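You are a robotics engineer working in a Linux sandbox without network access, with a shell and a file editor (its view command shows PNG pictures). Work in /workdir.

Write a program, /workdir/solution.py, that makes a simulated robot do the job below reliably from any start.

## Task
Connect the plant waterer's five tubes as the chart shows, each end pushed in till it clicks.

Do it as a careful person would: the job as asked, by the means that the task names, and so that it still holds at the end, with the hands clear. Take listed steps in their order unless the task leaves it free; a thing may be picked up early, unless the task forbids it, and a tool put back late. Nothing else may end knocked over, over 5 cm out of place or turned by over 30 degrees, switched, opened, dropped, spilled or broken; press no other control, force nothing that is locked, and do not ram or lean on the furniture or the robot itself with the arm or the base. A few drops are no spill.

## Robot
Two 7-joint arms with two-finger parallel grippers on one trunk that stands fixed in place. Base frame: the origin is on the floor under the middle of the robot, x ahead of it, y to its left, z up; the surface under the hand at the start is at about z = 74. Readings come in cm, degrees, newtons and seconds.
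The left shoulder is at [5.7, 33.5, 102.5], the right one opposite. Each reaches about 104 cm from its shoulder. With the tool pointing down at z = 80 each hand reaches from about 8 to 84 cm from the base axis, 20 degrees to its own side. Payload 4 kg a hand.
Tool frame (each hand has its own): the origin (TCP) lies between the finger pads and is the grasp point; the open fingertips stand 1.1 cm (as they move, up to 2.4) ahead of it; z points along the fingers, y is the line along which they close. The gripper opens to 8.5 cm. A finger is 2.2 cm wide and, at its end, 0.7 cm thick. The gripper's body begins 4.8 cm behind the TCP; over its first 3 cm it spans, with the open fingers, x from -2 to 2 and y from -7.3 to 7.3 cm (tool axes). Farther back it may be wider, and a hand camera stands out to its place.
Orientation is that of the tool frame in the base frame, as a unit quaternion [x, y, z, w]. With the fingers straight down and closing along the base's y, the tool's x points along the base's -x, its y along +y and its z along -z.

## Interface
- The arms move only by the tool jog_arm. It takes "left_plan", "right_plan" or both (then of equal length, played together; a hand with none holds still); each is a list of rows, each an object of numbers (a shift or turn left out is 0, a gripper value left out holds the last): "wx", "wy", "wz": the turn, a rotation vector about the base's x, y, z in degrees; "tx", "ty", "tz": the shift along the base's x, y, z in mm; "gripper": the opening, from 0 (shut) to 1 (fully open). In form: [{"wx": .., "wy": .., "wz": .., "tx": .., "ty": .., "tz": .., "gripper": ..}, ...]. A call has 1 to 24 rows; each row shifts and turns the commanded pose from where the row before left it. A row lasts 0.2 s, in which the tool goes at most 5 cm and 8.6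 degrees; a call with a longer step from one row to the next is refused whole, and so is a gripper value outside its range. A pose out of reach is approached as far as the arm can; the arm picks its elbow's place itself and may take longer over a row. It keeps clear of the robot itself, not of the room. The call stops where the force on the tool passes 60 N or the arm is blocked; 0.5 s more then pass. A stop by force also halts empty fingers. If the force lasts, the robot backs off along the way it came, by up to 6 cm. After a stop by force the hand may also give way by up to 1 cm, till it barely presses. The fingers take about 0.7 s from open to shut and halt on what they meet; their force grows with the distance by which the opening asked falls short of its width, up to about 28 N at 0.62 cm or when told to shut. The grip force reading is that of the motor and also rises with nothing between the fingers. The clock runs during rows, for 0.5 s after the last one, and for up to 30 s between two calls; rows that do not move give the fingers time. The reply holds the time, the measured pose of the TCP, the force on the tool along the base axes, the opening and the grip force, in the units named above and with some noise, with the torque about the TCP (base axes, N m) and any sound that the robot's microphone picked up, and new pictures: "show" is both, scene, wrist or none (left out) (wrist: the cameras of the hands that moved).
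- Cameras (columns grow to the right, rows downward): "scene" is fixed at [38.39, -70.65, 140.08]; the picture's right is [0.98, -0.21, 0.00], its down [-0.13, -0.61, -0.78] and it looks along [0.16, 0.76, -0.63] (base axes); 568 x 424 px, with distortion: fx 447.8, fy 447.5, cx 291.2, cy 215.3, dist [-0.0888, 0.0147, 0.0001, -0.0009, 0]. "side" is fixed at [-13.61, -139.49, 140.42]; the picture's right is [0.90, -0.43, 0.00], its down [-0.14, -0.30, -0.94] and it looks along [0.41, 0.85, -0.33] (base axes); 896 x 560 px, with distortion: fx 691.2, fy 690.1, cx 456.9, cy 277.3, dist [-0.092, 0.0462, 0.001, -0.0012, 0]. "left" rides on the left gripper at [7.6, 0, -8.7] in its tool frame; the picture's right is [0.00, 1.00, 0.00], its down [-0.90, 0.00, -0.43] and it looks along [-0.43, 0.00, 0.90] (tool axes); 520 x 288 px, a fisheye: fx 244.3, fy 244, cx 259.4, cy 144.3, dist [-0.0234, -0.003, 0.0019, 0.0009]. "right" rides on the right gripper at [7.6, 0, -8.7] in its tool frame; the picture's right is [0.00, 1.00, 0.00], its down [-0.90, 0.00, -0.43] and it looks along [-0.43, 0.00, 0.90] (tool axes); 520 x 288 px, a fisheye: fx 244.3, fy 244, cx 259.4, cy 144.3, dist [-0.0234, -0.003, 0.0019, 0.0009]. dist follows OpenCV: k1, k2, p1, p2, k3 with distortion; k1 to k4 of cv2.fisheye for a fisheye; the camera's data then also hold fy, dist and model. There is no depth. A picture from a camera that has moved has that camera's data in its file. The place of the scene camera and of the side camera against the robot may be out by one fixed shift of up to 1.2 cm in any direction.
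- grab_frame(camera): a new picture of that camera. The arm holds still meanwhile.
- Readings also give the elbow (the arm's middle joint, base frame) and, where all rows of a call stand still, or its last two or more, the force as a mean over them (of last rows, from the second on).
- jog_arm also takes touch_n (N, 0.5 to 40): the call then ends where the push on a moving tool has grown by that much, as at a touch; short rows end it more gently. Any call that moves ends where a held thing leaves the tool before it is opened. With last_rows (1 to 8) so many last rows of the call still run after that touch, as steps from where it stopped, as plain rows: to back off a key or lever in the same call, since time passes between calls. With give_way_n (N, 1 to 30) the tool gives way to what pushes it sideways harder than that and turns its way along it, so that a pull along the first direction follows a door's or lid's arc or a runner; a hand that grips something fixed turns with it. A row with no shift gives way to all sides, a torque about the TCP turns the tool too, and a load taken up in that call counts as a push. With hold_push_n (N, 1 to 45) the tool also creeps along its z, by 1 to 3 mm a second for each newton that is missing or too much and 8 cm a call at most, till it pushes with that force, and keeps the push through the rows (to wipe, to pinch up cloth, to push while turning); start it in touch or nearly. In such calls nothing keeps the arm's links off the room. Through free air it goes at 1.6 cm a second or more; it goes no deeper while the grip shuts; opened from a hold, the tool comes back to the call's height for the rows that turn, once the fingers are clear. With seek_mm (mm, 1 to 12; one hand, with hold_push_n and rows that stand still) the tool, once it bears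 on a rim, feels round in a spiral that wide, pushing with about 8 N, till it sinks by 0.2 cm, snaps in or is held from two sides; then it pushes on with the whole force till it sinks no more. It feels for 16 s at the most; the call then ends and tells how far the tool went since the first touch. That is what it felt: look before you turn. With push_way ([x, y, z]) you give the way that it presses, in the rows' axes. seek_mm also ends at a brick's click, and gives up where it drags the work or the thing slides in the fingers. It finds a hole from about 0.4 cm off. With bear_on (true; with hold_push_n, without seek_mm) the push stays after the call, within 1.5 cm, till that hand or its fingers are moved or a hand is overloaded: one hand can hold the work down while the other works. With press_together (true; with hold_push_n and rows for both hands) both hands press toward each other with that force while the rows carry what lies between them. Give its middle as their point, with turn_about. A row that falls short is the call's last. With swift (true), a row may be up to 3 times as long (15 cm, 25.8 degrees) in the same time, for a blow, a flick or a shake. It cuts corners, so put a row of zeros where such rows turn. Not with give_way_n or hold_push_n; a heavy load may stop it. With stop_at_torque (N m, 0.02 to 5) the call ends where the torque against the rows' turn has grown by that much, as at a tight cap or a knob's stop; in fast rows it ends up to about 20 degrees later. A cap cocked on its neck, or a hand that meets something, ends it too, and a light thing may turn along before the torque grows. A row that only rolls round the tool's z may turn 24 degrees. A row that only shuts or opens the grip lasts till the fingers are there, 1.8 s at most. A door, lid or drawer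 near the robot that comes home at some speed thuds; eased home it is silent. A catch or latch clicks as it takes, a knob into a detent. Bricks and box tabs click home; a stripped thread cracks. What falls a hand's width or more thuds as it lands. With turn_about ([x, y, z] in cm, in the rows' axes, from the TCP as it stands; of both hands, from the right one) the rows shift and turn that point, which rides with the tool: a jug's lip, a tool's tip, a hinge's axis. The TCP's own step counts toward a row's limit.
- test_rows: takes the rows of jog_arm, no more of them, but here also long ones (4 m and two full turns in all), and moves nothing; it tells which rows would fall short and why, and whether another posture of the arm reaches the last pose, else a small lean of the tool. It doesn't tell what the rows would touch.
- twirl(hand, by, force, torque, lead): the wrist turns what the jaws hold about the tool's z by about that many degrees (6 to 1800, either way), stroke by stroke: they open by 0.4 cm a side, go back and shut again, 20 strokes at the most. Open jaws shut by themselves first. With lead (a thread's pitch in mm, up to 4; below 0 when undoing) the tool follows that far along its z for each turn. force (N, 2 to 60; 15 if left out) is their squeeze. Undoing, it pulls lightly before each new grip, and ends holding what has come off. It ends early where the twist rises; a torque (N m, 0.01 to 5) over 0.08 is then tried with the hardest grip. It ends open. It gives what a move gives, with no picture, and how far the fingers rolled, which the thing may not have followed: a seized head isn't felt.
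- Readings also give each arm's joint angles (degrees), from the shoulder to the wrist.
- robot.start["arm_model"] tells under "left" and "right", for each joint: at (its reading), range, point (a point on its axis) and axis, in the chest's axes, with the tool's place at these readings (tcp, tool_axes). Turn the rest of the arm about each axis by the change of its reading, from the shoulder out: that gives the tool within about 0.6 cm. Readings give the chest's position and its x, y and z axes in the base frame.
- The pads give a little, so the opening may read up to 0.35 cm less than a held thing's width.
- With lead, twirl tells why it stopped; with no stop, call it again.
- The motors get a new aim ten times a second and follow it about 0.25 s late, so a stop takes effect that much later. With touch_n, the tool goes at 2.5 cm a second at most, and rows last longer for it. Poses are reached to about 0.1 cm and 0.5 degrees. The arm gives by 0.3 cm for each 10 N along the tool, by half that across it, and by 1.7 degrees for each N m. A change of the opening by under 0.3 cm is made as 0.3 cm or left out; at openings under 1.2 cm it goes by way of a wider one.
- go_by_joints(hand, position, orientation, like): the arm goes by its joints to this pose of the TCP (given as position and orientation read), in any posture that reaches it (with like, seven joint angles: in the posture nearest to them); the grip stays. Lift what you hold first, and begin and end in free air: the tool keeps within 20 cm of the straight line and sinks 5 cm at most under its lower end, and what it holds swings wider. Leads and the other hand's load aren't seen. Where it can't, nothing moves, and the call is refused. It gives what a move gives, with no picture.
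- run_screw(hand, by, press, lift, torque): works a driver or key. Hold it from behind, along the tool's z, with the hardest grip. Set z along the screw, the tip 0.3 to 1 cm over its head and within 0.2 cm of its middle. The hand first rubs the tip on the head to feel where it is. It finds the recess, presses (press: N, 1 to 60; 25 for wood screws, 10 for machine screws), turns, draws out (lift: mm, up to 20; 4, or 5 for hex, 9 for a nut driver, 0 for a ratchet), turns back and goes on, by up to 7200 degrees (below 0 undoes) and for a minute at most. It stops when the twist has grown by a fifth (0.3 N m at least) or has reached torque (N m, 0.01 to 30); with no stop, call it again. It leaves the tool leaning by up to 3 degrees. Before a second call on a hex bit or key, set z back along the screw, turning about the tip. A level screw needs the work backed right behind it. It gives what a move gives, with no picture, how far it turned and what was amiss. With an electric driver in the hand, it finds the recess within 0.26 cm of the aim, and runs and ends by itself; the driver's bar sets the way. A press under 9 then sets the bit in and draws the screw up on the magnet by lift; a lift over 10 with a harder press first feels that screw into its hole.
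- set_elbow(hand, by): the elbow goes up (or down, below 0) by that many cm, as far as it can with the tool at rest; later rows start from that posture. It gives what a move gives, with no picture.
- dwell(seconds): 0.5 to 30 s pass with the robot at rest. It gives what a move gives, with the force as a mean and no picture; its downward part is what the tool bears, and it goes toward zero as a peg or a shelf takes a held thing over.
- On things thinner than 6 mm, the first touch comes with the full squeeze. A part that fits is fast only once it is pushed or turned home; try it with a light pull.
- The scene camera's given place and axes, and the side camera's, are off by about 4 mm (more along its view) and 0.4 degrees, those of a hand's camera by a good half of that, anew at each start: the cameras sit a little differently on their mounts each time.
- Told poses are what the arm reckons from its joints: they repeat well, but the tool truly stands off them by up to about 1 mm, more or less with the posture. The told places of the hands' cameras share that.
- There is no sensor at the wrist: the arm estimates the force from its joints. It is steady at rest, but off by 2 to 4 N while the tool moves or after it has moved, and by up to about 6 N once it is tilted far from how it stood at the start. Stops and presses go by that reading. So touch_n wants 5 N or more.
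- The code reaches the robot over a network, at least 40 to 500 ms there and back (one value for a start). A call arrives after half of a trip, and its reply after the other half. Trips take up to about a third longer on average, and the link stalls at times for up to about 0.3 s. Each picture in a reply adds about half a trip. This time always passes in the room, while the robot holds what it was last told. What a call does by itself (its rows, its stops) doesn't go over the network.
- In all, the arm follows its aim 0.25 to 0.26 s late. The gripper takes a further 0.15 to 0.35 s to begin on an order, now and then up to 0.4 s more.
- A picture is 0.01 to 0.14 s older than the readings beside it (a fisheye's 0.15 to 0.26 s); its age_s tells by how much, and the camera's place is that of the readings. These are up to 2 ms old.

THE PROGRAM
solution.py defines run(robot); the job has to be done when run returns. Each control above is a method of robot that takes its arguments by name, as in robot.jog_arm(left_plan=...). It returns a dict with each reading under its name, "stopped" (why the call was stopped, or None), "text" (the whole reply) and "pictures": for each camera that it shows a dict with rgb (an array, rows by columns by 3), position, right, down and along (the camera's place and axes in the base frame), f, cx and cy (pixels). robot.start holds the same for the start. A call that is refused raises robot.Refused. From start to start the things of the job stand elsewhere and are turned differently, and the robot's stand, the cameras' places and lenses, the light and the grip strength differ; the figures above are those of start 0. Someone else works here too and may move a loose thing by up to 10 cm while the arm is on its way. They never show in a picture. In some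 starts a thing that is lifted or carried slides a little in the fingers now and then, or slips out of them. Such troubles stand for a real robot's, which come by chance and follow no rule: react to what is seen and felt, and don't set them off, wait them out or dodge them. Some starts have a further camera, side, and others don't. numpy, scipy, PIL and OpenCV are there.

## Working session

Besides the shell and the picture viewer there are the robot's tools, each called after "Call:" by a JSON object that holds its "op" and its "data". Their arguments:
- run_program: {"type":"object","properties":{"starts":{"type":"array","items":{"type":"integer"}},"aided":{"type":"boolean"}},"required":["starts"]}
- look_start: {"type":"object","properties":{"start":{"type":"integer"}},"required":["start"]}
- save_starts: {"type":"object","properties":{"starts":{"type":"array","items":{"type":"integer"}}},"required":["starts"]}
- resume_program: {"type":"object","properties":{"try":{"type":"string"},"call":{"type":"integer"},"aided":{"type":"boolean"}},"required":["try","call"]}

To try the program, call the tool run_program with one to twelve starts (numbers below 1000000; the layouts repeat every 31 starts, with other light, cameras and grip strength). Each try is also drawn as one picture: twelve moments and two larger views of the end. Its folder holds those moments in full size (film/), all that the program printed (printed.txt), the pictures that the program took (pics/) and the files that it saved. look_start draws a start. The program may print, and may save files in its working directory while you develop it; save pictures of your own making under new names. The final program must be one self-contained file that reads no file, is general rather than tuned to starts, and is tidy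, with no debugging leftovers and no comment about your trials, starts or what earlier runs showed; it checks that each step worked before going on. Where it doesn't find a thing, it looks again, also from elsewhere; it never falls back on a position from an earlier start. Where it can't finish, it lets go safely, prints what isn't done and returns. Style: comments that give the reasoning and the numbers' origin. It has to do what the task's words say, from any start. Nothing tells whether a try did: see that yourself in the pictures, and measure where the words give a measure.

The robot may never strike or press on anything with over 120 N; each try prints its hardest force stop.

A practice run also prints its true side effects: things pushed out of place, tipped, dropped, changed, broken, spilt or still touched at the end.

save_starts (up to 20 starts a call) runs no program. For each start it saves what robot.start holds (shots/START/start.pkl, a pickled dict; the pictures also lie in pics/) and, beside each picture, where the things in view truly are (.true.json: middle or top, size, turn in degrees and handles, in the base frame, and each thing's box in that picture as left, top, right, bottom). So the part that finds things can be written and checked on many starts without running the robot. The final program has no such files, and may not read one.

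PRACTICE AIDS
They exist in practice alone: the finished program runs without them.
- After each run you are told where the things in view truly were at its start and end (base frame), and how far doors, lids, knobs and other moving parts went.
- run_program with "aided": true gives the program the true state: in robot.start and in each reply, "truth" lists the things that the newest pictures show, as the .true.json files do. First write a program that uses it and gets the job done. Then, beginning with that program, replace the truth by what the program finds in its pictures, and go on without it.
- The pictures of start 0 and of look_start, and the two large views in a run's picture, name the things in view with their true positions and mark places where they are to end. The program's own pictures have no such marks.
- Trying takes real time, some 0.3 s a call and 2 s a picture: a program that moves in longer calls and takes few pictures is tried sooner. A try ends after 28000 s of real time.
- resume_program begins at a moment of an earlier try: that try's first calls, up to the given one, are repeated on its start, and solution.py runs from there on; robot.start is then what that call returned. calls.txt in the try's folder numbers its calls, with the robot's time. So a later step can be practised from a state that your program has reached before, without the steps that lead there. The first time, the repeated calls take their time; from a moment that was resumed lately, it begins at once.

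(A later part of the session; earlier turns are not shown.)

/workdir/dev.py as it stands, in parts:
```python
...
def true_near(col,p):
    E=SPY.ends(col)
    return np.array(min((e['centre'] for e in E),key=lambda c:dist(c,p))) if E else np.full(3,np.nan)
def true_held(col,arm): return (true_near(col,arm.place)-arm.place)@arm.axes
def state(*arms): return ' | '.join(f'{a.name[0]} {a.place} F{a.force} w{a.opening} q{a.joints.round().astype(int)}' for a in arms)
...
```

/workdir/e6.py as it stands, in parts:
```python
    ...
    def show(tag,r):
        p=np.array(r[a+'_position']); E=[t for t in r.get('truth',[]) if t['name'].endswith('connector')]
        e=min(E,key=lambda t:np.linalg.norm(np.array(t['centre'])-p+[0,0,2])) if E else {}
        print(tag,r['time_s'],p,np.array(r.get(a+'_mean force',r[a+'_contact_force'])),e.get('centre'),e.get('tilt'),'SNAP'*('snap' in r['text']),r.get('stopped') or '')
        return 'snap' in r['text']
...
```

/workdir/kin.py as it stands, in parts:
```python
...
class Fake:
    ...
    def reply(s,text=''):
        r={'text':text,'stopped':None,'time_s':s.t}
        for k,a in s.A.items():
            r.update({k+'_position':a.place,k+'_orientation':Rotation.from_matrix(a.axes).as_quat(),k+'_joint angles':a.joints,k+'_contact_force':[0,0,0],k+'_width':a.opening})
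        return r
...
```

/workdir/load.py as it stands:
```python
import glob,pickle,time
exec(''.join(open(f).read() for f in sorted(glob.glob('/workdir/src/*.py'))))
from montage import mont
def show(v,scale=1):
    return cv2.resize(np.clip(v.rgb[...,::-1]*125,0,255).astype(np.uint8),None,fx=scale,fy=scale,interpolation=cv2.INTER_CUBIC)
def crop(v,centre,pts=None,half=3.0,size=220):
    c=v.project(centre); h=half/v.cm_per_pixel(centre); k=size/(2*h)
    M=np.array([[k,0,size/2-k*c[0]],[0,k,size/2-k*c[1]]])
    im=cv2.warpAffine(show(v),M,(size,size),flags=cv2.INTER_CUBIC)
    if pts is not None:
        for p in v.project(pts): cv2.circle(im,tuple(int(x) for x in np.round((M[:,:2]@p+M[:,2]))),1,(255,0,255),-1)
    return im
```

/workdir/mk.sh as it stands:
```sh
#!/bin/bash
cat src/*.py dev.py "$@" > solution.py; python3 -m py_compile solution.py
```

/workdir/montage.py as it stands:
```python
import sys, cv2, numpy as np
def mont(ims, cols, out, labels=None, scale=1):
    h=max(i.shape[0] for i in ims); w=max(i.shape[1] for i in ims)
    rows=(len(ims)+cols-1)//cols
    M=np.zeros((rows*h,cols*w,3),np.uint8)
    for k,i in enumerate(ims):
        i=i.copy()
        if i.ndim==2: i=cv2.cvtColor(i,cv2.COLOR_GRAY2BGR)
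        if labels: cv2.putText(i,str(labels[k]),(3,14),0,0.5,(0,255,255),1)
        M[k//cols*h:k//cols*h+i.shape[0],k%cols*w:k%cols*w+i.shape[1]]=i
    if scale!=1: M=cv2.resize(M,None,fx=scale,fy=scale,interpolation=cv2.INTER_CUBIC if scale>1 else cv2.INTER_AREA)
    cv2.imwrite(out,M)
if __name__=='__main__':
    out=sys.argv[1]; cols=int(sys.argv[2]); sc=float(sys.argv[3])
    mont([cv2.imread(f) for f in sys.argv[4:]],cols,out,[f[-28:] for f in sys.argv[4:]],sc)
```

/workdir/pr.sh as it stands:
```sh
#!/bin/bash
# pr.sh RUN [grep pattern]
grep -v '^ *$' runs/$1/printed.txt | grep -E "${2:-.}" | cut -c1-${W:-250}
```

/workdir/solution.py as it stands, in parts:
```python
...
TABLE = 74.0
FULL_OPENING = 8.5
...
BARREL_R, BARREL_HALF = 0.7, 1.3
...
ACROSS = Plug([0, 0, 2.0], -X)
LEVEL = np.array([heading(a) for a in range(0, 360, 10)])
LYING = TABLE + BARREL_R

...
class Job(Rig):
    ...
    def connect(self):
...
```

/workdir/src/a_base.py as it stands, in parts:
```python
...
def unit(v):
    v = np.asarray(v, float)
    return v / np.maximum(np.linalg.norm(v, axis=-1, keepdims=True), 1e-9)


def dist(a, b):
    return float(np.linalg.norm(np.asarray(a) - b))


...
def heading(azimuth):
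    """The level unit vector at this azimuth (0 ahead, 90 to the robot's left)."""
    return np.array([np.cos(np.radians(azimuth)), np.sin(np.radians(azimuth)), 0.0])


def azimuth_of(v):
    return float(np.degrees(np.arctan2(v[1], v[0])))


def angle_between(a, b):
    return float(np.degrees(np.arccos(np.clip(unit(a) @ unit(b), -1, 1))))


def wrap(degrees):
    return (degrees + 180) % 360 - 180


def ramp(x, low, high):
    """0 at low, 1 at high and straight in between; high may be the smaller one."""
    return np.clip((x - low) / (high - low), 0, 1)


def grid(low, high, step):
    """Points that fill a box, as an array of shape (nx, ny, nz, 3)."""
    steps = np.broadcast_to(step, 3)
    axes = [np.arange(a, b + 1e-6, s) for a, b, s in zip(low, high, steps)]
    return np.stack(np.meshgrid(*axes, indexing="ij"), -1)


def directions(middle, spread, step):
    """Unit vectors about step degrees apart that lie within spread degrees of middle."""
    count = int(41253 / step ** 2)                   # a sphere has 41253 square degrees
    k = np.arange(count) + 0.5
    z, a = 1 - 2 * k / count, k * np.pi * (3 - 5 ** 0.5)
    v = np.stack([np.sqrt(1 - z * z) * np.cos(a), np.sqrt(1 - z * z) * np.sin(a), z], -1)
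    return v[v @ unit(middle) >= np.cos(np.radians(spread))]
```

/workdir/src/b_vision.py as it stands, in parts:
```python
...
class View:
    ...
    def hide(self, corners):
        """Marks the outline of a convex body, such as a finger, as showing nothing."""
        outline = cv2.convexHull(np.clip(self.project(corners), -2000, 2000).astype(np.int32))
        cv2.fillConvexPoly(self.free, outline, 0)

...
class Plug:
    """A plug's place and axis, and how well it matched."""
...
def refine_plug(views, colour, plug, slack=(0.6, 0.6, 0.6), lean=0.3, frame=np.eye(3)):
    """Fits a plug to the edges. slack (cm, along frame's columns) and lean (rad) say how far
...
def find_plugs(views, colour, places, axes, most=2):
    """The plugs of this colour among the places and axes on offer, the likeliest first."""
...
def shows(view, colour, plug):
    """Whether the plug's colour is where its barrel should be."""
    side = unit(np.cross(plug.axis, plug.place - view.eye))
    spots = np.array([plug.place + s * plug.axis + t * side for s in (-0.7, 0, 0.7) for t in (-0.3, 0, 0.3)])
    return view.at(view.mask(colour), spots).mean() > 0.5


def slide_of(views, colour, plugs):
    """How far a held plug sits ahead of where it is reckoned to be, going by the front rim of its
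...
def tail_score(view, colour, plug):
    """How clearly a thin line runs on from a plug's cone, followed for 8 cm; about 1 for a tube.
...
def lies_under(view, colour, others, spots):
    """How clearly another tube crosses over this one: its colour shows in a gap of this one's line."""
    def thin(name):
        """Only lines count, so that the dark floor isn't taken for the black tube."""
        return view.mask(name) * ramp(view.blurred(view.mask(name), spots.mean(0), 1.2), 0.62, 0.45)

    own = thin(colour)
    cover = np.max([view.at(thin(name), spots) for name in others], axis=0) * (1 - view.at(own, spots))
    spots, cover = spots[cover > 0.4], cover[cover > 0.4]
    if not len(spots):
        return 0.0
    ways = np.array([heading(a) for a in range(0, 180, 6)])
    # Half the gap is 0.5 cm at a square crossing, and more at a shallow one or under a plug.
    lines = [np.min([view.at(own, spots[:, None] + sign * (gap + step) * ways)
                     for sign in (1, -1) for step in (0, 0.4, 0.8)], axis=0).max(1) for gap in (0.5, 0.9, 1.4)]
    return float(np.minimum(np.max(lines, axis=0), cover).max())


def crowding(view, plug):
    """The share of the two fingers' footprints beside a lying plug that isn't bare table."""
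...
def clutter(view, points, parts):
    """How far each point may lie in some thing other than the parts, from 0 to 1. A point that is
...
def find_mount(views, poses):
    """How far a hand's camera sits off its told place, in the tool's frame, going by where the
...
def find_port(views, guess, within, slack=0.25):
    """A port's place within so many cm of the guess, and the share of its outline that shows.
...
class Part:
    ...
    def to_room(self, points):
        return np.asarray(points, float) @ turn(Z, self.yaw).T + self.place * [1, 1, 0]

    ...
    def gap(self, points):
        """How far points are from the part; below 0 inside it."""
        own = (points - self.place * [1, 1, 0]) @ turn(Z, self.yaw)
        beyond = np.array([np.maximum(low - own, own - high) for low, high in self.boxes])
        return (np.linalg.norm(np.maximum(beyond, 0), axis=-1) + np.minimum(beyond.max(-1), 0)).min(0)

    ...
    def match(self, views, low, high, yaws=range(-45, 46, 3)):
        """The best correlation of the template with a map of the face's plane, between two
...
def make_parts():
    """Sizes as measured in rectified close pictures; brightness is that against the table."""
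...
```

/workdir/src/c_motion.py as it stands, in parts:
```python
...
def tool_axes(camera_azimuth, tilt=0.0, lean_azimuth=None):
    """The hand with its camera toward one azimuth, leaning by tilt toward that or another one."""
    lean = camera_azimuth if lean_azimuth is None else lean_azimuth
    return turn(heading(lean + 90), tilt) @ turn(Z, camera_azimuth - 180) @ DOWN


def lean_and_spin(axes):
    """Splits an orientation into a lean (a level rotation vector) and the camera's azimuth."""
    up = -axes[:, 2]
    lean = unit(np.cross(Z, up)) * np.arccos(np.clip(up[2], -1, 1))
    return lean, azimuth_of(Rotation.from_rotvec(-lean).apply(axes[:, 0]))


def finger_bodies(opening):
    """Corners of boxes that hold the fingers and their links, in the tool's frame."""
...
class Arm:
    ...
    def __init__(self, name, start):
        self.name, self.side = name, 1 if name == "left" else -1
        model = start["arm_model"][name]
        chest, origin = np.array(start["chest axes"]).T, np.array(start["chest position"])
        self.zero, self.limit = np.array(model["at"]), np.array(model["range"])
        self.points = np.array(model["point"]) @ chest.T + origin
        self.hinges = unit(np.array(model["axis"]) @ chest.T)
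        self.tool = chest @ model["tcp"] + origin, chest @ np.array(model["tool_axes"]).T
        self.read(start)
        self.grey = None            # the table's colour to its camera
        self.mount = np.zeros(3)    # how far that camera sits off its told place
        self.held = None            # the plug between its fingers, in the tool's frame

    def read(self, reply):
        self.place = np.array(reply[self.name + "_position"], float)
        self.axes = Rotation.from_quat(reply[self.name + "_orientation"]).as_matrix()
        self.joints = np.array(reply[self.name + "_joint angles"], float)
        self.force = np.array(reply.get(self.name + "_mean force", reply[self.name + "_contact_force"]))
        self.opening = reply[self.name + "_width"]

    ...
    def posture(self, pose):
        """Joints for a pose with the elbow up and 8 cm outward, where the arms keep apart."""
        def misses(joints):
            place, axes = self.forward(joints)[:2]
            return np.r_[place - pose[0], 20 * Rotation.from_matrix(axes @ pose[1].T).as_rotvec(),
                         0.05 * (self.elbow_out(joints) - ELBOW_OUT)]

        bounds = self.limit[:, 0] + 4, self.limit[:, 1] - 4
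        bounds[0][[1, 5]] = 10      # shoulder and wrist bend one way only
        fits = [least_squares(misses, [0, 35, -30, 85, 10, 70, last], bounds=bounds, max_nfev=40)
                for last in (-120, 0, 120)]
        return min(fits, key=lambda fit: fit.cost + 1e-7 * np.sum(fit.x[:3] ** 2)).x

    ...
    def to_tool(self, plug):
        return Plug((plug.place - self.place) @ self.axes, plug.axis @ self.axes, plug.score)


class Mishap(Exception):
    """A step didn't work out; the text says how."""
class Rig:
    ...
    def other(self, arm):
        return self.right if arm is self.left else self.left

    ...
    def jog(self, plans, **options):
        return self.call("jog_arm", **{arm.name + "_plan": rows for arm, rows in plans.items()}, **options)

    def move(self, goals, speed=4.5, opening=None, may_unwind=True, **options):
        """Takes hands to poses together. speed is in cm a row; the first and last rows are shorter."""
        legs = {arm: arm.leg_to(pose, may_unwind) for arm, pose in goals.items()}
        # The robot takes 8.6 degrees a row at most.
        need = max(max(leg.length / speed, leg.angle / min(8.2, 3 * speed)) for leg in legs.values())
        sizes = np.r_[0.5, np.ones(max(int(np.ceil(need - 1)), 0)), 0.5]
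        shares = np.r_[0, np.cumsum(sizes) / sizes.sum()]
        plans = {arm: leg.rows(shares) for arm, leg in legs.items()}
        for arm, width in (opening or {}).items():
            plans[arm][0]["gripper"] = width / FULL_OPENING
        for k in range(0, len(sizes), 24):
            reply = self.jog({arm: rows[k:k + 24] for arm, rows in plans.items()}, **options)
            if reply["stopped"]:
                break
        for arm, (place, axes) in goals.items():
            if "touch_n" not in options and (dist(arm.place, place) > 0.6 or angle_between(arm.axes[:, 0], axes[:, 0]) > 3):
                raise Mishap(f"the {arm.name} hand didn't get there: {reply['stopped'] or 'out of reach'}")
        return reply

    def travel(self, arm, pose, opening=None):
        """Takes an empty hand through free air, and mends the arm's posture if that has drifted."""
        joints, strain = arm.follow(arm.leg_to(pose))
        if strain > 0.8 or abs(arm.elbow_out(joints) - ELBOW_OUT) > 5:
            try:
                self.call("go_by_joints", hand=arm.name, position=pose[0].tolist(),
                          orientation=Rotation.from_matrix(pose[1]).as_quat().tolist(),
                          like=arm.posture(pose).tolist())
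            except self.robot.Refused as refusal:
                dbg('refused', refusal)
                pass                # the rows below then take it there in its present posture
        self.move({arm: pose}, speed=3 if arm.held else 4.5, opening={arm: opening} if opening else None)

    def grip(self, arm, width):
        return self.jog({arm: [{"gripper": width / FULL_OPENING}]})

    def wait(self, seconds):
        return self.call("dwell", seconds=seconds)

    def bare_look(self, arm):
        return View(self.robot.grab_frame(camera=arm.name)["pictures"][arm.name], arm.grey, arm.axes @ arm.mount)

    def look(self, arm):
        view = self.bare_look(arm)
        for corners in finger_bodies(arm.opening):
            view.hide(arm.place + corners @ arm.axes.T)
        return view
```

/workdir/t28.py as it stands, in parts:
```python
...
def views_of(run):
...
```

```bash
cd /workdir && cp src/d_task.py tmp/d_task_015.py && python - <<'EOF'
p='src/c_motion.py'; s=open(p).read()
s=s.replace('''        self.held = None            # the plug between its fingers, in the tool's frame
''','''        self.held = None            # the plug between its fingers, in the tool's frame
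        self.ready = False          # whether that grip is fit to push the plug home
''')
s=s.replace('''    def move(self, goals, speed=4.5, opening=None, may_unwind=True, **options):
        """Takes hands to poses together. speed is in cm a row; the first and last rows are shorter."""''','''    def move(self, goals, speed=4.5, opening=None, may_unwind=False, must_arrive=True, **options):
        """Takes hands to poses together. speed is in cm a row; the first and last rows are shorter."""''')
s=s.replace('''            if "touch_n" not in options and (dist(arm.place, place) > 0.6 or angle_between(arm.axes[:, 0], axes[:, 0]) > 3):
                raise Mishap(f"the {arm.name} hand didn't get there: {reply['stopped'] or 'out of reach'}")
        return reply
''','''            if must_arrive and (dist(arm.place, place) > 0.6 or angle_between(arm.axes[:, 0], axes[:, 0]) > 3):
                raise Mishap(f"the {arm.name} hand " + ("met something" if reply["stopped"] else "fell short"))

    def feel(self, arm, pose, speed=2.0, **options):
        """A move among things, which ends at a light touch. The force reading wanders by 4 N."""
        self.move({arm: pose}, speed, touch_n=10, **options)
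''')
s=s.replace('''        self.move({arm: pose}, speed=3 if arm.held else 4.5, opening={arm: opening} if opening else None)''','''        self.move({arm: pose}, 3 if arm.held else 4.5, {arm: opening} if opening else None, may_unwind=True)''')
s=s.replace('''    def bare_look(self, arm):
''','''    def bare_look(self, arm):
        time.sleep(0.35)            # a picture is up to 0.26 s old, and the arm follows 0.25 s late
''')
s=s.replace("with the elbow up and 8 cm outward, where the arms keep apart","with the elbow up and outward")
open(p,'w').write(s)
EOF
cat > src/d_task.py <<'EOF'


# ---------------------------------------------------------------------------- the job

# The chart: each tube's port on the pump, the part and port at its far end, and the hand that
# serves the pump. The other hand comes from its own side, so the inner ports go first.
CHART = {"red": ("1", "trough", "ROCKET", "right"), "yellow": ("2", "trough", "PARSLEY", "right"),
         "green": ("4", "trough", "OREGANO", "left"), "blue": ("3", "trough", "CHARD", "left"),
         "black": ("IN", "tank", "TANK", "right")}

LYING = TABLE + BARREL_R        # height of a plug on the table
ABOVE = 101.0                   # a TCP this high clears the finished tubes, which arch up to 97
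PICK_OPENING = 2.8              # 0.7 cm to either side of a barrel, and still narrow among tubes
RELEASE = 2.2                   # frees a seated plug without reaching the plants 2 cm from it
# For pushing, the fingers cross the barrel at this angle: the tube then passes the hand's body,
# and the pads bear on a line long enough to keep the plug from tipping.
SLANT = 35.0
# The barrel's middle in that grip. It is 1.1 cm over the port when seated, and the pads' lowest
# corner is then 0.3 cm clear of the port.
HOLD = np.array([0.19, 0.0, 2.02])
# A port's funnel catches a spigot 0.25 cm off. These shifts (cm back toward the hand's camera,
# and sideways) are tried in turn; the camera's line of sight is the least certain direction.
SHIFTS = ((0, 0), (0.3, 0), (-0.3, 0), (0, 0.25), (0, -0.25), (0.55, 0), (-0.55, 0))
# Points on the outside of a hand at PICK_OPENING, in the tool's frame: the corners of fingers,
# links and body (z, half sizes along x and y), and the camera.
HAND = np.array([[x * wide, y * long, z] for z, wide, long in
                 ((0, 1.1, 2.3), (-2.2, 1.4, 4.6), (-4.3, 1.9, 5.6), (-6.4, 2, 6.6), (-9, 2, 6.6), (-9, 3.8, 3))
                 for x in (1, -1) for y in (1, -1)] + [[9.5, y, -7.5] for y in (2.5, -2.5)])


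def shifted(pose, offset):
    """The pose moved along its own axes."""
    return pose[0] + pose[1] @ offset, pose[1]


def raised(pose, height):
    return np.r_[pose[0][:2], height], pose[1]


def slant_pose(plug, out, slant=SLANT, hold=HOLD):
    """The hand on a plug, coming from the side out, with its fingers slanting toward the spigot."""
    out = unit(out - out @ plug.axis * plug.axis)
    cos, sin = np.cos(np.radians(slant)), np.sin(np.radians(slant))
    x, z = sin * plug.axis + cos * out, cos * plug.axis - sin * out
    axes = np.column_stack([x, np.cross(z, x), z])
    return plug.place - axes @ hold, axes


def grasps(plug):
    """The ways to pick up a plug, as (slant, pose). Square across it is best. Leaning back over
    the tube keeps the hand's wide links off tall things beside the plug."""
    if plug.axis[2] < -0.7:         # it hangs or stands on its spigot
        return [(SLANT, slant_pose(plug, heading(a))) for a in range(90, 271, 30)]
    # The shut fingertips are at z = 2.37 and stay 0.2 cm or more over what the plug lies on.
    place, axes = slant_pose(plug, Z, 90, np.array([0, 0, 2.0]))
    found = [(90, (place, axes * [-1, -1, 1]))]
    for slant, ahead in ((55, 0.4), (45, 0.45), (35, 0.3)):
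        cos, sin = np.cos(np.radians(slant)), np.sin(np.radians(slant))
        hold = [-1.1, 0, 2.37] + 0.5 * np.array([cos, 0, -sin]) + ahead * np.array([sin, 0, cos])
        found.append((slant, slant_pose(plug, Z, slant, hold)))
    return found


def slant_of(held):
    """The angle from the fingers to a held plug's spigot; above 0 toward the camera."""
    return float(np.degrees(np.arctan2(held.axis[0], held.axis[2])))


class Job(Rig):
    """A tube is lifted by one plug, so that the other hangs spigot down. The free hand takes that
    one in the grip for pushing; then the first plug is let hang and taken likewise. Both hands
    carry the plugs to their ports and push them home, the pump's first.

    What comes next always follows from what the hands hold, so the job goes on after a mishap.
    """

    def __init__(self, robot):
        super().__init__(robot)
        self.parts = make_parts()
        self.todo = list(CHART)
        self.seated = {}            # by colour: the plug in the pump, while the other is still out
        self.tried = []             # grasps begun, as (place, slant), so as not to repeat a bad one
        self.misses = 0             # mishaps since the last step that worked
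        self.choose(self.todo[0])

    def choose(self, colour):
        self.colour = colour
        self.near = self.left if CHART[colour][3] == "left" else self.right
        self.far = self.other(self.near)

    def home(self, arm):
        """The azimuth from which a hand takes a hanging plug. At right angles to each other the
        hands stay apart, and each is turned as it will be at its port."""
        return 180 - 5 * arm.side if arm is self.near else 92 * arm.side

    def holders(self):
        return [arm for arm in (self.near, self.far) if arm.held]

    def check_grips(self):
        """A barrel reads 1.35 to 1.41 cm between the pads."""
        for arm in self.holders():
            if not 1.2 < arm.opening < 1.6:
                arm.held = None
                raise Mishap(f"the {arm.name} hand has no hold of the plug")

    def let_go(self, arm, opening):
        self.grip(arm, opening)
        arm.held = None

    def park(self, arm):
        self.travel(arm, (np.array([42, 27 * arm.side, 114.0]), tool_axes(self.home(arm), 20)), FULL_OPENING)

    # ------------------------------------------------------------------------ finding

    def survey(self):
        """Finds each camera's place on its hand, and the pump, the trough and the tank."""
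        shots = {arm: [] for arm in self.arms}
        for x, tilt in ((38, 0), (45, 22)):
            for arm in self.arms:
                self.travel(arm, (np.array([x, 16 * arm.side, 109.0]), tool_axes(180, tilt)), FULL_OPENING)
                shots[arm].append((self.bare_look(arm), arm.pose))
                arm.grey = shots[arm][0][0].grey
        views = []
        for arm in self.arms:
            arm.mount, share = find_mount(*zip(*shots[arm]))
            dbg('mount', arm.mount, share)
            for view, (place, axes) in shots[arm]:
                view.eye += axes @ arm.mount
                for corners in finger_bodies(FULL_OPENING):
                    view.hide(place + corners @ axes.T)
                views.append(view)
        for x, y in ((50, 14), (36, 20), (56, 22)):
            if self.find_parts(views):
                return
            for arm in self.arms:
                self.travel(arm, (np.array([x, y * arm.side, 112.0]), tool_axes(180, 12)))
                views.append(self.look(arm))
        raise Mishap("the pump, the trough or the tank isn't in sight")

    def find_parts(self, views):
        """The pump stands within reach of both hands, and the others within a tube's length of it."""
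        pump = self.parts["pump"]
        for name, low, high in (("pump", (25, -25), (65, 25)), ("trough", (4, -20), (26, 12)), ("tank", (0, 8), (28, 38))):
            part, origin = self.parts[name], np.zeros(2) if name == "pump" else pump.place[:2]
            score, part.place, part.yaw = part.match(views, origin + low, origin + high)
            dbg(name, score, part.place, part.yaw)
            if score < 0.55:
                return False
        return True

    def recheck(self, part, view):
        """Follows a part that has been moved: it then matches clearly better somewhere else."""
        spot = part.place[:2]
        there = part.match([view], spot - 1.2, spot + 1.2, part.yaw + np.array([-3, 0, 3]))[0]
        score, place, yaw = part.match([view], spot - 12, spot + 12)
        dbg('recheck', there, score, place - part.place, yaw - part.yaw)
        if score > max(there + 0.08, 0.45):
            part.place, part.yaw = place, yaw

    def loose_plugs(self, views, colour, places, axes):
        seated = self.seated.get(colour)
        return [plug for plug in find_plugs(views, colour, places, axes, 3)
                if plug.score > 0.55 and max(tail_score(view, colour, plug) for view in views) > 0.6
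                and not (seated and dist(plug.place, seated.place) < 2)]

    def next_tube(self):
        """Looks over the table for the next tube, and gives one of its plugs. A tube that lies
        on others goes before them."""
        first = self.right if self.todo[0] in ("red", "yellow") else self.left
        colours = [self.colour] if self.colour in self.seated and self.colour in self.todo else self.todo
        pump = self.parts["pump"].place * [1, 1, 0]
        for arm in (first, self.other(first)):
            self.park(self.other(arm))
            views = []
            for x, y in ((-6, 22), (0, 12)):
                self.travel(arm, (pump + [x, y * arm.side, ABOVE + 3], tool_axes(180)), PICK_OPENING)
                views.append(self.look(arm))
                places = grid(pump + [-NEAR_EDGE, 22 * arm.side - 24, LYING], pump + [22, 22 * arm.side + 24, LYING], 0.15)
                found = {c: self.loose_plugs(views[-1:], c, places, LEVEL) for c in colours}
                if plug := self.topmost(views[-1], found, places.reshape(-1, 3)):
                    return plug
            # None lies flat on the table, so both pictures are searched in depth.
            places = grid(pump + [-NEAR_EDGE, 14 * arm.side - 22, LYING], pump + [22, 14 * arm.side + 22, 88], 0.3)
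            for colour in colours:
                for plug in self.loose_plugs(views, colour, places, directions(-Z, 125, 15)):
                    self.choose(colour)
                    return plug
        raise Mishap("no loose plug is in sight")

    def topmost(self, view, found, places):
        found = {c: plugs[0] for c, plugs in found.items() if plugs and plugs[0].score > 0.65}
        if not found:
            return None
        under = {c: lies_under(view, c, [o for o in found if o != c], places - 0.3 * Z) for c in found}
        dbg('found', {c: (found[c].place[:2], round(found[c].score, 2), round(under[c], 2)) for c in found})
        self.choose(min(found, key=lambda c: max(under[c], 0.45)))
        return found[self.colour]

    # ------------------------------------------------------------------------ taking

    def best_grasp(self, views, plugs):
        """The plug and slant that leave the hand most room."""
        options = []
        for plug in plugs:
            for slant, (place, axes) in grasps(plug):
                lean = angle_between(-Z, axes[:, 2])
                # A tube that is fast in the pump can't hang, so its grip has to do for the push.
                if lean > 50 or self.colour in self.seated and slant > 45:
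                    continue
                points = place + HAND @ axes.T
                cost = (np.min([clutter(view, points, self.parts) for view in views], axis=0).sum()
                        + sum(ramp(part.gap(points), 1.3, -1.3).sum() for part in self.parts.values())
                        + 3 * min(crowding(view, plug) for view in views) + 2 * max(0.9 - plug.score, 0)
                        + 0.02 * lean + 2 * sum(dist(spot, plug.place) < 2 and s == slant for spot, s in self.tried))
                options.append((cost, plug, slant, (place, axes)))
        dbg('grasps', [(o[1].place[:2].round(), o[2], round(float(o[0]), 1)) for o in options])
        if not options:
            raise Mishap("no plug lies where it seemed to")
        return min(options, key=lambda option: option[0])[1:]

    def settle(self, views, plug):
        """Fits a plug; the table gives the height of one that lies on it better than the pictures."""
        fitted = refine_plug(views, self.colour, plug)
        if fitted.place[2] < LYING + 0.3:
            fitted = refine_plug(views, self.colour, Plug([*fitted.place[:2], LYING], fitted.axis), (0.6, 0.6, 0.03))
        return Plug(fitted.place, fitted.axis, plug.score)

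    def pick_up(self, seen):
        tethered = self.colour in self.seated
        arm = self.far if tethered else self.left if seen.place[1] > self.parts["pump"].place[1] else self.right
        self.park(self.other(arm))
        views = []
        for side in (5, -5):
            over = raised((seen.place, tool_axes(azimuth_of(-seen.axis))), ABOVE)
            self.travel(arm, shifted(over, [0, side, 0]), PICK_OPENING)
            views.append(self.look(arm))
        axes = directions(Z, 180, 11)
        axes = axes[abs(np.arcsin(axes[:, 2]) - np.arcsin(seen.axis[2])) < 0.45]
        places = grid(np.maximum(seen.place - [7, 7, 1.5], [0, -99, LYING - 0.4]), seen.place + [7, 7, 1.6], 0.2)
        plugs = [self.settle(views, plug) for plug in self.loose_plugs(views, self.colour, places, axes)]
        plug, slant, pose = self.best_grasp(views, plugs)
        self.tried.append((plug.place, slant))
        held = Plug((plug.place - pose[0]) @ pose[1], plug.axis @ pose[1])

        # A last look from near by tells that the plug is still there, and places it better.
        self.travel(arm, raised(shifted(pose, [0, 0, -7]), ABOVE))
        self.feel(arm, shifted(pose, [0, 0, -7]))
        views.append(self.look(arm))
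        if not shows(views[-1], self.colour, plug):
            raise Mishap("the plug is no longer there")
        closer = self.settle(views, plug)
        dbg('near', slant, plug.place, closer.place, closer.axis, closer.score, 'true', true_near(self.colour, plug.place))
        self.feel(arm, (pose[0] + closer.place - plug.place, pose[1]), 1.0)
        self.grip(arm, 0)
        arm.held, arm.ready = held, tethered
        dbg('picked', state(arm), held.place, true_held(self.colour, arm))
        self.check_grips()
        self.move({arm: raised(arm.pose, arm.place[2] + 13 if tethered else ABOVE + 2)}, 3)
        if not tethered:
            # High enough for the free plug to pass over the parts, and out of the other hand's way.
            spin = lean_and_spin(arm.axes)[1]
            self.travel(arm, (np.array([46, 21 * arm.side, 119.0]), tool_axes(spin, 10, 100 * arm.side)))
        self.check_grips()

    def hanging_pose(self, holder):
        """The holder's pose, the point around which the free plug then hangs, and the way from
        there back toward the holder.

        The offsets are those of the 31 cm tube under its own weight, as seen in pictures. The
        stations leave the free plug 5 cm over the finished tubes and both arms well within reach.
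        """
        taker, slant = self.other(holder), slant_of(holder.held)
        if slant < 0:
            back = self.home(taker) - 90 * holder.side
            below = np.array([50, 0, 102.5]) if taker is self.far else np.array([52, 4 * holder.side, 102.5])
            return (below + 9.2 * heading(back) + 18.8 * Z, tool_axes(back + 180, 30, back)), below, back
        back = self.home(holder) + 10 * np.sign(wrap(self.home(taker) - self.home(holder)))
        below = np.array([47, -2 * taker.side, 102.5]) - 4.4 * heading(self.home(taker))
        return (below + 7.6 * heading(back) + 15 * Z, tool_axes(back, slant - SLANT - 3)), below, back

    def take_hanging(self, arm):
        """The free hand takes the hanging plug in the grip for pushing."""
        holder, out, views = self.other(arm), heading(self.home(arm)), []
        pose, below, back = self.hanging_pose(holder)
        if dist(pose[0], holder.place) > 1:
            self.travel(holder, pose)
        self.check_grips()
        afar = below + 10.8 * out + 10 * Z, tool_axes(self.home(arm), SLANT)
        self.travel(arm, shifted(afar, [0, 4, 0]), FULL_OPENING)
        self.wait(2.0)              # the plug stops swinging
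        views.append(self.look(arm))
        self.move({arm: shifted(afar, [0, -4, 0])})
        views.append(self.look(arm))
        dbg('viewed', state(*self.arms), true_held(self.colour, holder))
        self.check_grips()
        wider = 1.6 if self.misses else 1.0
        box = wider * (4.5 + 3 * abs(out))
        plugs = find_plugs(views, self.colour, grid(below - box, below + box, 0.22),
                           directions(0.32 * heading(back) - Z, 25 * wider, 8), 1)
        if not plugs:
            raise Mishap("the hanging plug isn't in sight")
        plug = refine_plug(views, self.colour, plugs[0])
        dbg('hanging', below, plugs[0].score, plug.place, plug.axis, plug.score, 'true', true_near(self.colour, plug.place))

        # Two more pictures from near by, and a last one with the plug between the fingers.
        for side in (-3.8, 3.8):
            self.feel(arm, shifted(slant_pose(plug, out), [0, side, -6.5]))
            views.append(self.look(arm))
        plug = refine_plug(views, self.colour, plug)
        dbg('close', plug.place, plug.axis, plug.score, 'true', true_near(self.colour, plug.place) - plug.place)
        if plug.score < 0.6 or not shows(views[-1], self.colour, plug):
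            raise Mishap("the hanging plug has moved")
        self.move({arm: shifted(slant_pose(plug, out), [0, 0, -5])}, opening={arm: 4.0})
        self.move({arm: slant_pose(plug, out)}, 1.5)
        views.append(self.look(arm))
        if not shows(views[-1], self.colour, plug):
            raise Mishap("the hanging plug isn't between the fingers")
        held = arm.to_tool(refine_plug(views, self.colour, plug))
        self.grip(arm, 0)
        arm.held, arm.ready = Plug(held.place * [1, 0, 1], held.axis * [1, 0, 1]), True     # the pads centre it
        dbg('took', state(arm), arm.held.place, 'true', true_held(self.colour, arm))
        self.check_grips()

    def let_hang(self, arm):
        """Lets this hand's plug hang from the other hand, from close by so that it swings little."""
        holder, out = self.other(arm), heading(self.home(arm))
        pose, below, _ = self.hanging_pose(holder)
        self.move({holder: pose, arm: (below + 11.5 * out + 5 * Z, arm.axes)}, 2)
        dbg('swap', state(*self.arms), true_held(self.colour, holder))
        self.check_grips()
        self.let_go(arm, FULL_OPENING)
        self.move({arm: (below + 16 * out + 12 * Z + (8 * arm.side * Y if arm is self.near else 0), arm.axes)})

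    def lay_down(self, arm):
        """Puts the held plug on the table beside the pump. A loose tube then runs away from the
        table's edge, and one that is fast in the pump arches back from a plug that points ahead."""
        tethered, pump = self.colour in self.seated, self.parts["pump"].place * [1, 1, 0]
        spot = pump + [2 if tethered else -8, 19 * arm.side, 0]
        axes = tool_axes(180 * ((slant_of(arm.held) > 0) != tethered))
        self.travel(arm, (spot + (92 if tethered else 119) * Z, axes))
        self.feel(arm, (spot + (LYING + 3) * Z, axes), must_arrive=False)
        self.let_go(arm, PICK_OPENING)

    # ------------------------------------------------------------------------ plugging in

    def target(self, arm):
        inlet, part, outlet, _ = CHART[self.colour]
        return (self.parts["pump"], inlet) if arm is self.near else (self.parts[part], outlet)

    def port(self, arm):
        part, name = self.target(arm)
        return part.port(name)

    def approach(self, arm):
        """The azimuth toward which a hand leans at its port. At the trough it is 22 degrees off
        the row, which keeps the far finger off the plant behind the port."""
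        part = self.target(arm)[0]
        if arm is self.near:
            return 180 + part.yaw
        return part.yaw + 112 * arm.side if part is self.parts["trough"] else 95 * arm.side

    def over_port(self, arm, height, back=0.0, side=0.0):
        """The pose that holds the plug upright with its spigot so high over the port."""
        azimuth = self.approach(arm)
        axes = tool_axes(azimuth, slant_of(arm.held))
        tip = self.port(arm) + height * Z + back * heading(azimuth) + side * heading(azimuth + 90)
        return tip - axes @ arm.held.tip, axes

    def find_ports(self, arms):
        """Carries the plugs toward their ports, and finds these and the plugs in pictures on the way."""
        first, top = arms[0], 100 if len(arms) == 2 else 94
        poses = {arm: self.over_port(arm, top - self.port(arm)[2], 2.5) for arm in arms}
        # Nearly upright, a hand sees the parts whole, which tells one port from the next.
        poses[first] = poses[first][0] + 3 * Z, tool_axes(self.approach(first), 15)
        self.move(poses, 2, may_unwind=len(arms) == 1)
        self.check_grips()
        view = self.look(first)
        for arm in arms:
            self.recheck(self.target(arm)[0], view)
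        dbg('over', state(*self.arms), *[true_held(self.colour, a) for a in self.arms])
        self.move({arm: self.over_port(arm, top - self.port(arm)[2], 2.5) for arm in arms}, 2)
        shots = {arm: [] for arm in arms}
        for height, side in ((10, 0), (4.5, 3.5), (4.5, -3.5)):
            self.move({arm: self.over_port(arm, height, 2.5, side) for arm in arms}, 2)
            self.check_grips()
            for arm in arms:
                shots[arm].append((self.look(arm), arm.to_room(arm.held)))
        for arm in arms:
            views, plugs = zip(*shots[arm])
            place, share = find_port(views, self.port(arm), 1.5)
            slide = slide_of(views, self.colour, plugs)
            dbg('port', self.port(arm), place, share, 'slide', slide)
            if share < 0.45:
                raise Mishap("a port isn't where it should be")
            part = self.target(arm)[0]
            part.place = part.place + (place - self.port(arm)) * [1, 1, 0]
            if abs(slide) > 0.3:    # less is within the measure's scatter
                arm.held = Plug(arm.held.place + slide * arm.held.axis, arm.held.axis)
            if not -0.35 < slide < 0.6 and len(arms) == 2:
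                arm.ready = False
                raise Mishap(f"the plug has slid in the {arm.name} hand")

    def push_home(self, arm):
        """Pushes till the plug clicks, which takes some 16 N. The call ends at 22 N and then eases
        off. A plug that bears on the rim or jams aslant is lifted a little and shifted."""
        clicks = self.clicks
        for back, side in SHIFTS:
            height = min(arm.to_room(arm.held).tip[2] - self.port(arm)[2] + 0.25, 0.3)
            if back or side:
                self.move({arm: self.over_port(arm, height, back, side)}, 0.5, must_arrive=False)
            if self.clicks == clicks:
                self.jog({arm: [{"tz": -2.0}] * 14}, touch_n=22)
            dbg('pushed', arm.name, (back, side), arm.to_room(arm.held).tip - self.port(arm), arm.force, arm.opening, self.clicks - clicks, true_held(self.colour, arm))
            if self.clicks > clicks:
                return
            self.check_grips()
        arm.ready = self.colour in self.seated      # if it can, it takes the plug anew
        raise Mishap("the plug didn't click")

    def plug_in(self):
        arms = self.holders()
        self.find_ports(arms)
        for height, back, speed in ((4.0, 2.5, 2), (3.5, 0, 2), (0.4, 0, 1)):
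            self.move({arm: self.over_port(arm, height, back) for arm in arms}, speed)
        dbg('hover', state(*self.arms), *[true_held(self.colour, a) for a in self.arms])
        self.check_grips()
        for arm in arms:
            self.push_home(arm)
            self.let_go(arm, RELEASE)
            self.seated.setdefault(self.colour, Plug(self.port(arm) + 1.1 * Z, -Z))
        self.todo.remove(self.colour)
        dbg('DONE', self.colour)
        self.withdraw()

    # ------------------------------------------------------------------------ the whole

    def withdraw(self):
        """Takes the hands up and apart. An empty one first backs out the way it came."""
        empty = [arm for arm in self.arms if not arm.held]
        for arm in empty:
            if arm.opening < RELEASE - 0.3:
                self.grip(arm, PICK_OPENING)
        if backing := [arm for arm in empty if arm.place[2] < ABOVE or arm.opening < 8 and self.other(arm).held]:
            self.move({arm: shifted(arm.pose, [0, 0, -6]) for arm in backing}, 1.5, must_arrive=False)
        goals = {}
        for arm in self.arms:
            height = 94 if arm.held and self.colour in self.seated else ABOVE + 3
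            if arm.place[2] < height:
                lean, spin = lean_and_spin(arm.axes)
                goals[arm] = raised((arm.place, tool_axes(spin, min(np.degrees(np.linalg.norm(lean)), 25))), height)
        if goals:
            self.move(goals, 3, must_arrive=False)
        if len(empty) == 2:
            self.move({arm: (np.array([44, 25 * arm.side, 112.0]), tool_axes(lean_and_spin(arm.axes)[1]))
                       for arm in self.arms}, may_unwind=True, must_arrive=False)
        elif empty and self.colour in self.seated:
            self.park(empty[0])

    def step(self):
        holders = self.holders()
        if not holders:
            self.pick_up(self.next_tube())
        elif self.misses >= 3 or self.colour not in self.todo:      # begin this tube anew
            self.let_hang(holders[0]) if len(holders) == 2 else self.lay_down(holders[0])
            self.withdraw()
            if self.holders():
                return
        elif len(holders) == 1 and self.colour not in self.seated:
            self.take_hanging(self.other(holders[0]))
        elif not all(arm.ready for arm in holders):
            self.let_hang(next(arm for arm in holders if not arm.ready))
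        else:
            self.plug_in()
        self.misses = 0

    def connect_all(self):
        """Gives the colours of the tubes that it couldn't connect."""
        mishaps, left_out, shaken = dict.fromkeys(CHART, 0), [], False
        while (self.todo or self.holders()) and sum(mishaps.values()) < 40:
            try:
                if shaken:
                    shaken = False
                    self.withdraw()
                self.step()
            except (Mishap, self.robot.Refused) as mishap:
                colour = self.colour if self.colour in self.todo or not self.todo else self.todo[0]
                print(f"{colour} tube: {mishap}")
                dbg('MISHAP', mishap, state(*self.arms))
                shaken, self.misses = True, self.misses + 1
                mishaps[colour] += 1
                if mishaps[colour] >= 10 and colour in self.todo:
                    self.todo.remove(colour)
                    left_out.append(colour)
        return left_out + self.todo


def run(robot):
    job = Job(robot)
    try:
        job.survey()
    except Mishap as mishap:
        print(f"Not done, no tube is connected: {mishap}.")
        return
    left_out = job.connect_all()
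    for arm in job.holders():
        job.let_go(arm, PICK_OPENING)
    if left_out:
        job.withdraw()
        print("Not done, these tubes aren't connected:", ", ".join(left_out))
    else:
        print("All five tubes are connected; each end clicked.")
EOF
python - <<'EOF'
p='/workdir/src/d_task.py'; s=open(p).read()
s=s.replace("PICK_OPENING = 2.8 ","LEVEL = np.array([heading(a) for a in range(0, 360, 10)])\nPICK_OPENING = 2.8 ")
open(p,'w').write(s)
p='/workdir/src/b_vision.py'; s=open(p).read()
s=s.replace('''    own = thin(colour)
''','''    if not others:
        return 0.0
    own = thin(colour)
''')
open(p,'w').write(s)
EOF
cat > t33.py <<'EOF'
from t28 import *
def dbg(*a): print(*a)
import load; load.dbg=dbg
class Stub(Job):
    def __init__(s): s.parts=make_parts(); s.seated={}; s.tried=[]
for run,calls,col in (('015_start8',(225,227),'blue'),('015_start0',None,'blue'),('015_start12',None,'black'),('015_start2',None,'red')):
    log,txt,V=views_of(run); J=Stub(); J.colour=col
    for n in J.parts:
        m=re.search(n+r' ([0-9.]+) \[(.*?)\] (\S+)',txt); J.parts[n].place=np.array(m.group(2).split(),float); J.parts[n].yaw=float(m.group(3))
    F=[int(m.group(1)) for m in re.finditer(r'\[(\d+) \d+s\] found',txt)]
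    j=F[0] if col=='red' else F[2]; v=V[j](); T=[t for t in v.truth if t['name']==col+' tube connector']
    t0=time.time(); r=J.best_grasp([v],[Plug(t['centre'],heading(t['yaw']+90),1) for t in T]); print(run,J.parts['tank'].place,r[1],r[2][0],time.time()-t0)
EOF
python t33.py | sed 's/array//g'
```

```text
grasps [(([54., 28.]), 90, 14.7), (([54., 28.]), 55, 13.9), (([54., 28.]), 45, 13.6), (([54., 24.]), 90, 12.4), (([54., 24.]), 55, 11.3), (([54., 24.]), 45, 10.3)]
015_start8 [57.4 13.4 84.6] 45 [52.36 24.14 76.65] 0.145064115524292
grasps [(([61., 34.]), 90, 15.3), (([61., 34.]), 55, 15.8), (([61., 34.]), 45, 17.0), (([60., 30.]), 90, 10.6), (([60., 30.]), 55, 11.0), (([60., 30.]), 45, 12.8)]
015_start0 [65.2 19.1 84.6] 90 [59.6 29.7 76.7] 0.1430823802947998
grasps [(([50., 29.]), 90, 0.6), (([50., 29.]), 55, 0.8), (([50., 29.]), 45, 0.9), (([50., 25.]), 90, 0.0), (([50., 25.]), 55, 0.7), (([50., 25.]), 45, 0.9)]
015_start12 [63.7 25.4 84.6] 90 [50.5 24.7 76.7] 0.14577722549438477
grasps [(([ 48., -21.]), 90, 0.9), (([ 48., -21.]), 55, 1.4), (([ 48., -21.]), 45, 2.0), (([ 48., -25.]), 90, 0.0), (([ 48., -25.]), 55, 0.7), (([ 48., -25.]), 45, 0.9)]
015_start2 [59.5 18.5 84.6] 90 [ 48.3 -25.1  76.7] 0.1468505859375
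```

```bash
cd /workdir && cat > e8.py <<'EOF'
_init=Job.__init__
def _i(s,r): _init(s,r); s.todo=['blue']; s.choose('blue')
Job.__init__=_i
EOF
./mk.sh e8.py && python -c "import ast;ast.parse(open('solution.py').read())" && python -m pyflakes solution.py 2>&1 | head
```

```text
python3.13: No module named pyflakes
```

Call:
{"op": "run_program", "data": {"starts": [39], "aided": true}}

```text
start 39: the program ran to its end; ended at 226 s after 95 calls; force stops 0; side effects: none; picture: runs/016_start39/film.png
truly, at the start (base frame, cm): blue tube middle [44.6, 27.1, 74.4]; blue tube connector middle [54.1, 28.4, 74.7], turned -96.0 degrees; blue tube connector middle [53.7, 24.0, 74.7], turned -96.0 degrees; black tube middle [35.6, 20.4, 74.4]; black tube connector middle [45.2, 21.6, 74.7], turned -96.0 degrees; black tube connector middle [44.7, 17.3, 74.7], turned -96.0 degrees; green tube middle [33.7, 10.4, 74.4]; green tube connector middle [43.4, 11.2, 74.7], turned -99.0 degrees; green tube connector middle [42.7, 6.9, 74.7], turned -99.0 degrees; red tube middle [27.3, -27.0, 74.4]; red tube connector middle [35.4, -21.7, 74.7], turned -70.0 degrees; red tube connector middle [36.9, -25.9, 74.7], turned -70.0 degrees; yellow tube middle [26.5, -37.8, 74.4]; yellow tube connector middle [34.3, -32.0, 74.7], turned -67.0 degrees; yellow tube connector middle [36.1, -36.1, 74.7], turned -67.0 degrees; herb trough middle [54.6, -12.7, 79.6], turned -94.0 degrees
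truly, at the end (base frame, cm): blue tube middle [47.1, -16.9, 90.0]; blue tube connector middle [52.3, -24.9, 82.9], turned 117.0 degrees; blue tube connector middle [41.3, -10.2, 80.7], turned 107.0 degrees; black tube middle [35.6, 20.4, 74.4]; black tube connector middle [45.2, 21.6, 74.7], turned -96.0 degrees; black tube connector middle [44.7, 17.3, 74.7], turned -96.0 degrees; green tube middle [33.7, 10.4, 74.4]; green tube connector middle [43.4, 11.2, 74.7], turned -99.0 degrees; green tube connector middle [42.7, 6.9, 74.7], turned -99.0 degrees; red tube middle [27.3, -27.0, 74.4]; red tube connector middle [35.4, -21.7, 74.7], turned -70.0 degrees; red tube connector middle [36.9, -25.9, 74.7], turned -70.0 degrees; yellow tube middle [26.5, -37.8, 74.4]; yellow tube connector middle [34.3, -32.0, 74.7], turned -67.0 degrees; yellow tube connector middle [36.1, -36.1, 74.7], turned -67.0 degrees; dip tube middle [45.2, 35.5, 79.9], turned 90.0 degrees
                                                                                                                                                                                                                                                                                                                                                                                                                                                                                                                                                                                                                                                                                                                                                                                                                                                                                                                                                                                                                                                                                                                                                                                                                                                                                                                                                                                                                                                                        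                                                                                                                                                                                                                                                                                                                                                                                                                                                                                                                                                                                                                                                                                                                                                                                                                                                                                                                                                                                                                                                                                               
real 392 sim 226.2 calls 95
```

```bash
cd /workdir && W=200 ./pr.sh 016_start39 | grep -v 'viewed\|swap\|stopped in row' | sed 's/array//g'
```

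```text
   [0 0] NEW herb trough [ 54.6 -12.7  79.6]
   [4 7.5] NEW drip pump [40.2 -6.4 76.8]
   [6 10.1] NEW sealed water tank [57.6 13.7 79.6]
[10 15s] mount [-0.25  0.22 -0.05] 0.93
[10 15s] mount [ 0.15 -0.    0.44] 0.66
[10 15s] pump 0.8 [41.2 -5.9 79. ] 0.0
[10 15s] trough 0.83 [ 53.  -12.6  81.2] -3.0
[10 15s] tank 0.67 [58.  13.5 84.6] -3.0
[14 32s] found {'blue': (([54.  , 28.25]), 0.93, 0.0)}
[19 39s] grasps [(([54., 24.]), 90, 2.6), (([54., 24.]), 55, 1.1), (([54., 24.]), 45, 1.0), (([54., 28.]), 90, 4.2), (([54., 28.]), 55, 6.3), (([54., 28.]), 45, 6.9), (ar
   [22 60.9] jog_arm stopped: None | ['left hand out of reach, approached as far as the arm can: row 7 (row 7: joint 4 at its end (1 is at the shoulder); short by 1.8 cm and 0.0 degrees)']
blue tube: the left hand fell short
[22 61s] MISHAP the left hand fell short l [47.53 24.54 90.17] F[-3.1 -0.6 -0.5] w2.79 q[ -36   52  -86  145  115   71 -117] | r [ 41.96 -27.01 114.04] F[-0.1 -0.2 -0.8] w8.51 q[ -63   20  -77   84   
   [23 62.3] jog_arm stopped: None | ['left hand out of reach, approached as far as the arm can: row 3 (row 3: joint 4 at its end (1 is at the shoulder); short by 1.3 cm and 0.0 degrees)']
[29 80s] found {'blue': (([53.85, 28.25]), 0.94, 0.0)}
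[34 87s] grasps [(([54., 28.]), 90, 3.6), (([54., 28.]), 55, 6.7), (([54., 28.]), 45, 7.0), (([54., 24.]), 90, 2.5), (([54., 24.]), 55, 1.0), (([54., 24.]), 45, 3.1), (ar
[38 110s] near 55 [53.53 23.97 74.7 ] [53.61 23.96 74.7 ] [ 0.99 -0.1   0.05] 1.0 true [53.7 24.  74.7]
[40 117s] picked l [52.74 24.06 76.86] F[-2.07  0.64 -0.28] w1.41 q[ -21   58  -51  135  136   56 -128] [-0.49 -0.    2.19] [-0.51 -0.04  2.31]
[49 139s] hanging [ 47.15   6.4  102.5 ] 1.0 [ 48.15   2.31 103.33] [-0.29  0.03 -0.96] 1.0 true [ 48.2   2.5 103.3]
[53 148s] close [ 48.13   2.29 103.32] [-0.29  0.03 -0.95] 0.96 true [ 0.07  0.11 -0.02]
[57 155s] took r [ 48.61   1.26 104.93] F[-0.09 -0.16  0.92] w1.41 q[ -12   44  -59   75   -2   67 -132] [0.18 0.   1.98] true [0.11 0.05 2.05]
[65 169s] hanging [ 51.38  -2.38 102.5 ] 0.99 [ 49.17  -1.99 102.26] [-0.01 -0.29 -0.96] 0.94 true [ 49.1  -1.9 102.3]
[69 178s] close [ 49.18  -1.99 102.26] [-0.01 -0.29 -0.96] 0.96 true [-0.08  0.09  0.04]
[73 186s] took l [ 48.21  -1.4  103.96] F[-3.09 -0.58 -2.44] w1.41 q[ -4  26 -70 107  68  45  81] [0.2  0.   2.04] true [ 0.26 -0.02  1.96]
[75 190s] recheck 0.66 0.66 [-0.3 -0.7  0. ] 0.0
[75 190s] recheck 0.8 0.8 [-0.3  0.1  0. ] 0.0
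[75 190s] over l [ 37.65  -9.66 106.79] F[-0.6  0.3 -0.7] w1.41 q[ 28  38 -65  72  49  90  92] | r [ 50.95 -28.17 103.9 ] F[-0.2  0.1  1. ] w1.41 q[ -58   25  -57  100  -15   54 -102] [0.25 0.07 1.89]
[85 202s] port [41.2  -9.72 79.6 ] [ 41.39 -10.25  79.46] 0.81 slide -0.11
[85 202s] port [ 52.35 -24.96  81.8 ] [ 52.15 -25.02  81.66] 0.89 slide 0.03
[88 209s] hover l [ 40.29 -10.21  83.85] F[-2.6 -0.4 -0.6] w1.41 q[ 40  51 -47 101  84  68  51] | r [ 51.71 -25.89  86.02] F[-0.2  1.   1.3] w1.41 q[-45  42 -47 114  -9  23 -98] [ 0.26 -0.08  1.96] [ 
[89 213s] pushed left (0, 0) [-0.01  0.05 -1.03] [-3.  -1.  -0.3] 1.41 1 [0.25 0.01 1.98]
[91 217s] pushed right (0, 0) [ 0.03 -0.02 -0.91] [-1.4  0.   2.7] 1.41 1 [0.12 0.04 2.12]
[92 219s] DONE blue
All five tubes are connected; each end clicked.
.                                                                                                                                                                                                       
real 392 sim 226.2 calls 95
```

```bash
cd /workdir && W=900 ./pr.sh 016_start39 grasps | sed 's/array//g' | cut -c160-; cat > t34.py <<'EOF'
from t28 import *
log,txt,V=views_of(sys.argv[1]); j=int(sys.argv[2]); col=sys.argv[3]
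vs=[V[i]() for i in sorted(V) if i<=j][-2:]
T=[t for t in vs[0].truth if t['name']==col+' tube connector']; c=np.array(T[0]['centre']); print([t['centre'] for t in T])
axes=directions(Z,180,11); axes=axes[abs(np.arcsin(axes[:,2]))<0.45]
for p in find_plugs(vs,col,grid(np.maximum(c-[7,7,1.5],[0,-99,LYING-0.4]),c+[7,7,1.6],0.2),axes,4): print(p.place,p.axis,round(p.score,2),[round(tail_score(v,col,p),2) for v in vs],refine_plug(vs,col,p).score)
mont([show(v) for v in vs],2,'tmp/a.png',['','',''],1.2)
EOF
python t34.py 016_start39 19 blue
```

```text
, 6.9), (([54., 24.]), 90, 2.6), (([54., 24.]), 55, 1.1), (([54., 24.]), 45, 1.0)]
, 3.1), (([54., 28.]), 90, 3.6), (([54., 28.]), 55, 6.7), (([54., 28.]), 45, 7.0)]
[[54.1, 28.4, 74.7], [53.7, 24.0, 74.7]]
[53.9 28.4 74.7] [ 0.99 -0.13  0.01] 1.0 [1.0, 1.0] 1.0
[53.5 24.  74.9] [ 0.98 -0.05  0.21] 1.0 [1.0, 1.0] 1.0
[53.7 28.4 76.1] [ 0.98 -0.05  0.21] 0.85 [1.0, 1.0] 1.0
[53.3 24.2 76.3] [ 0.98 -0.05  0.21] 0.85 [1.0, 1.0] 1.0
```

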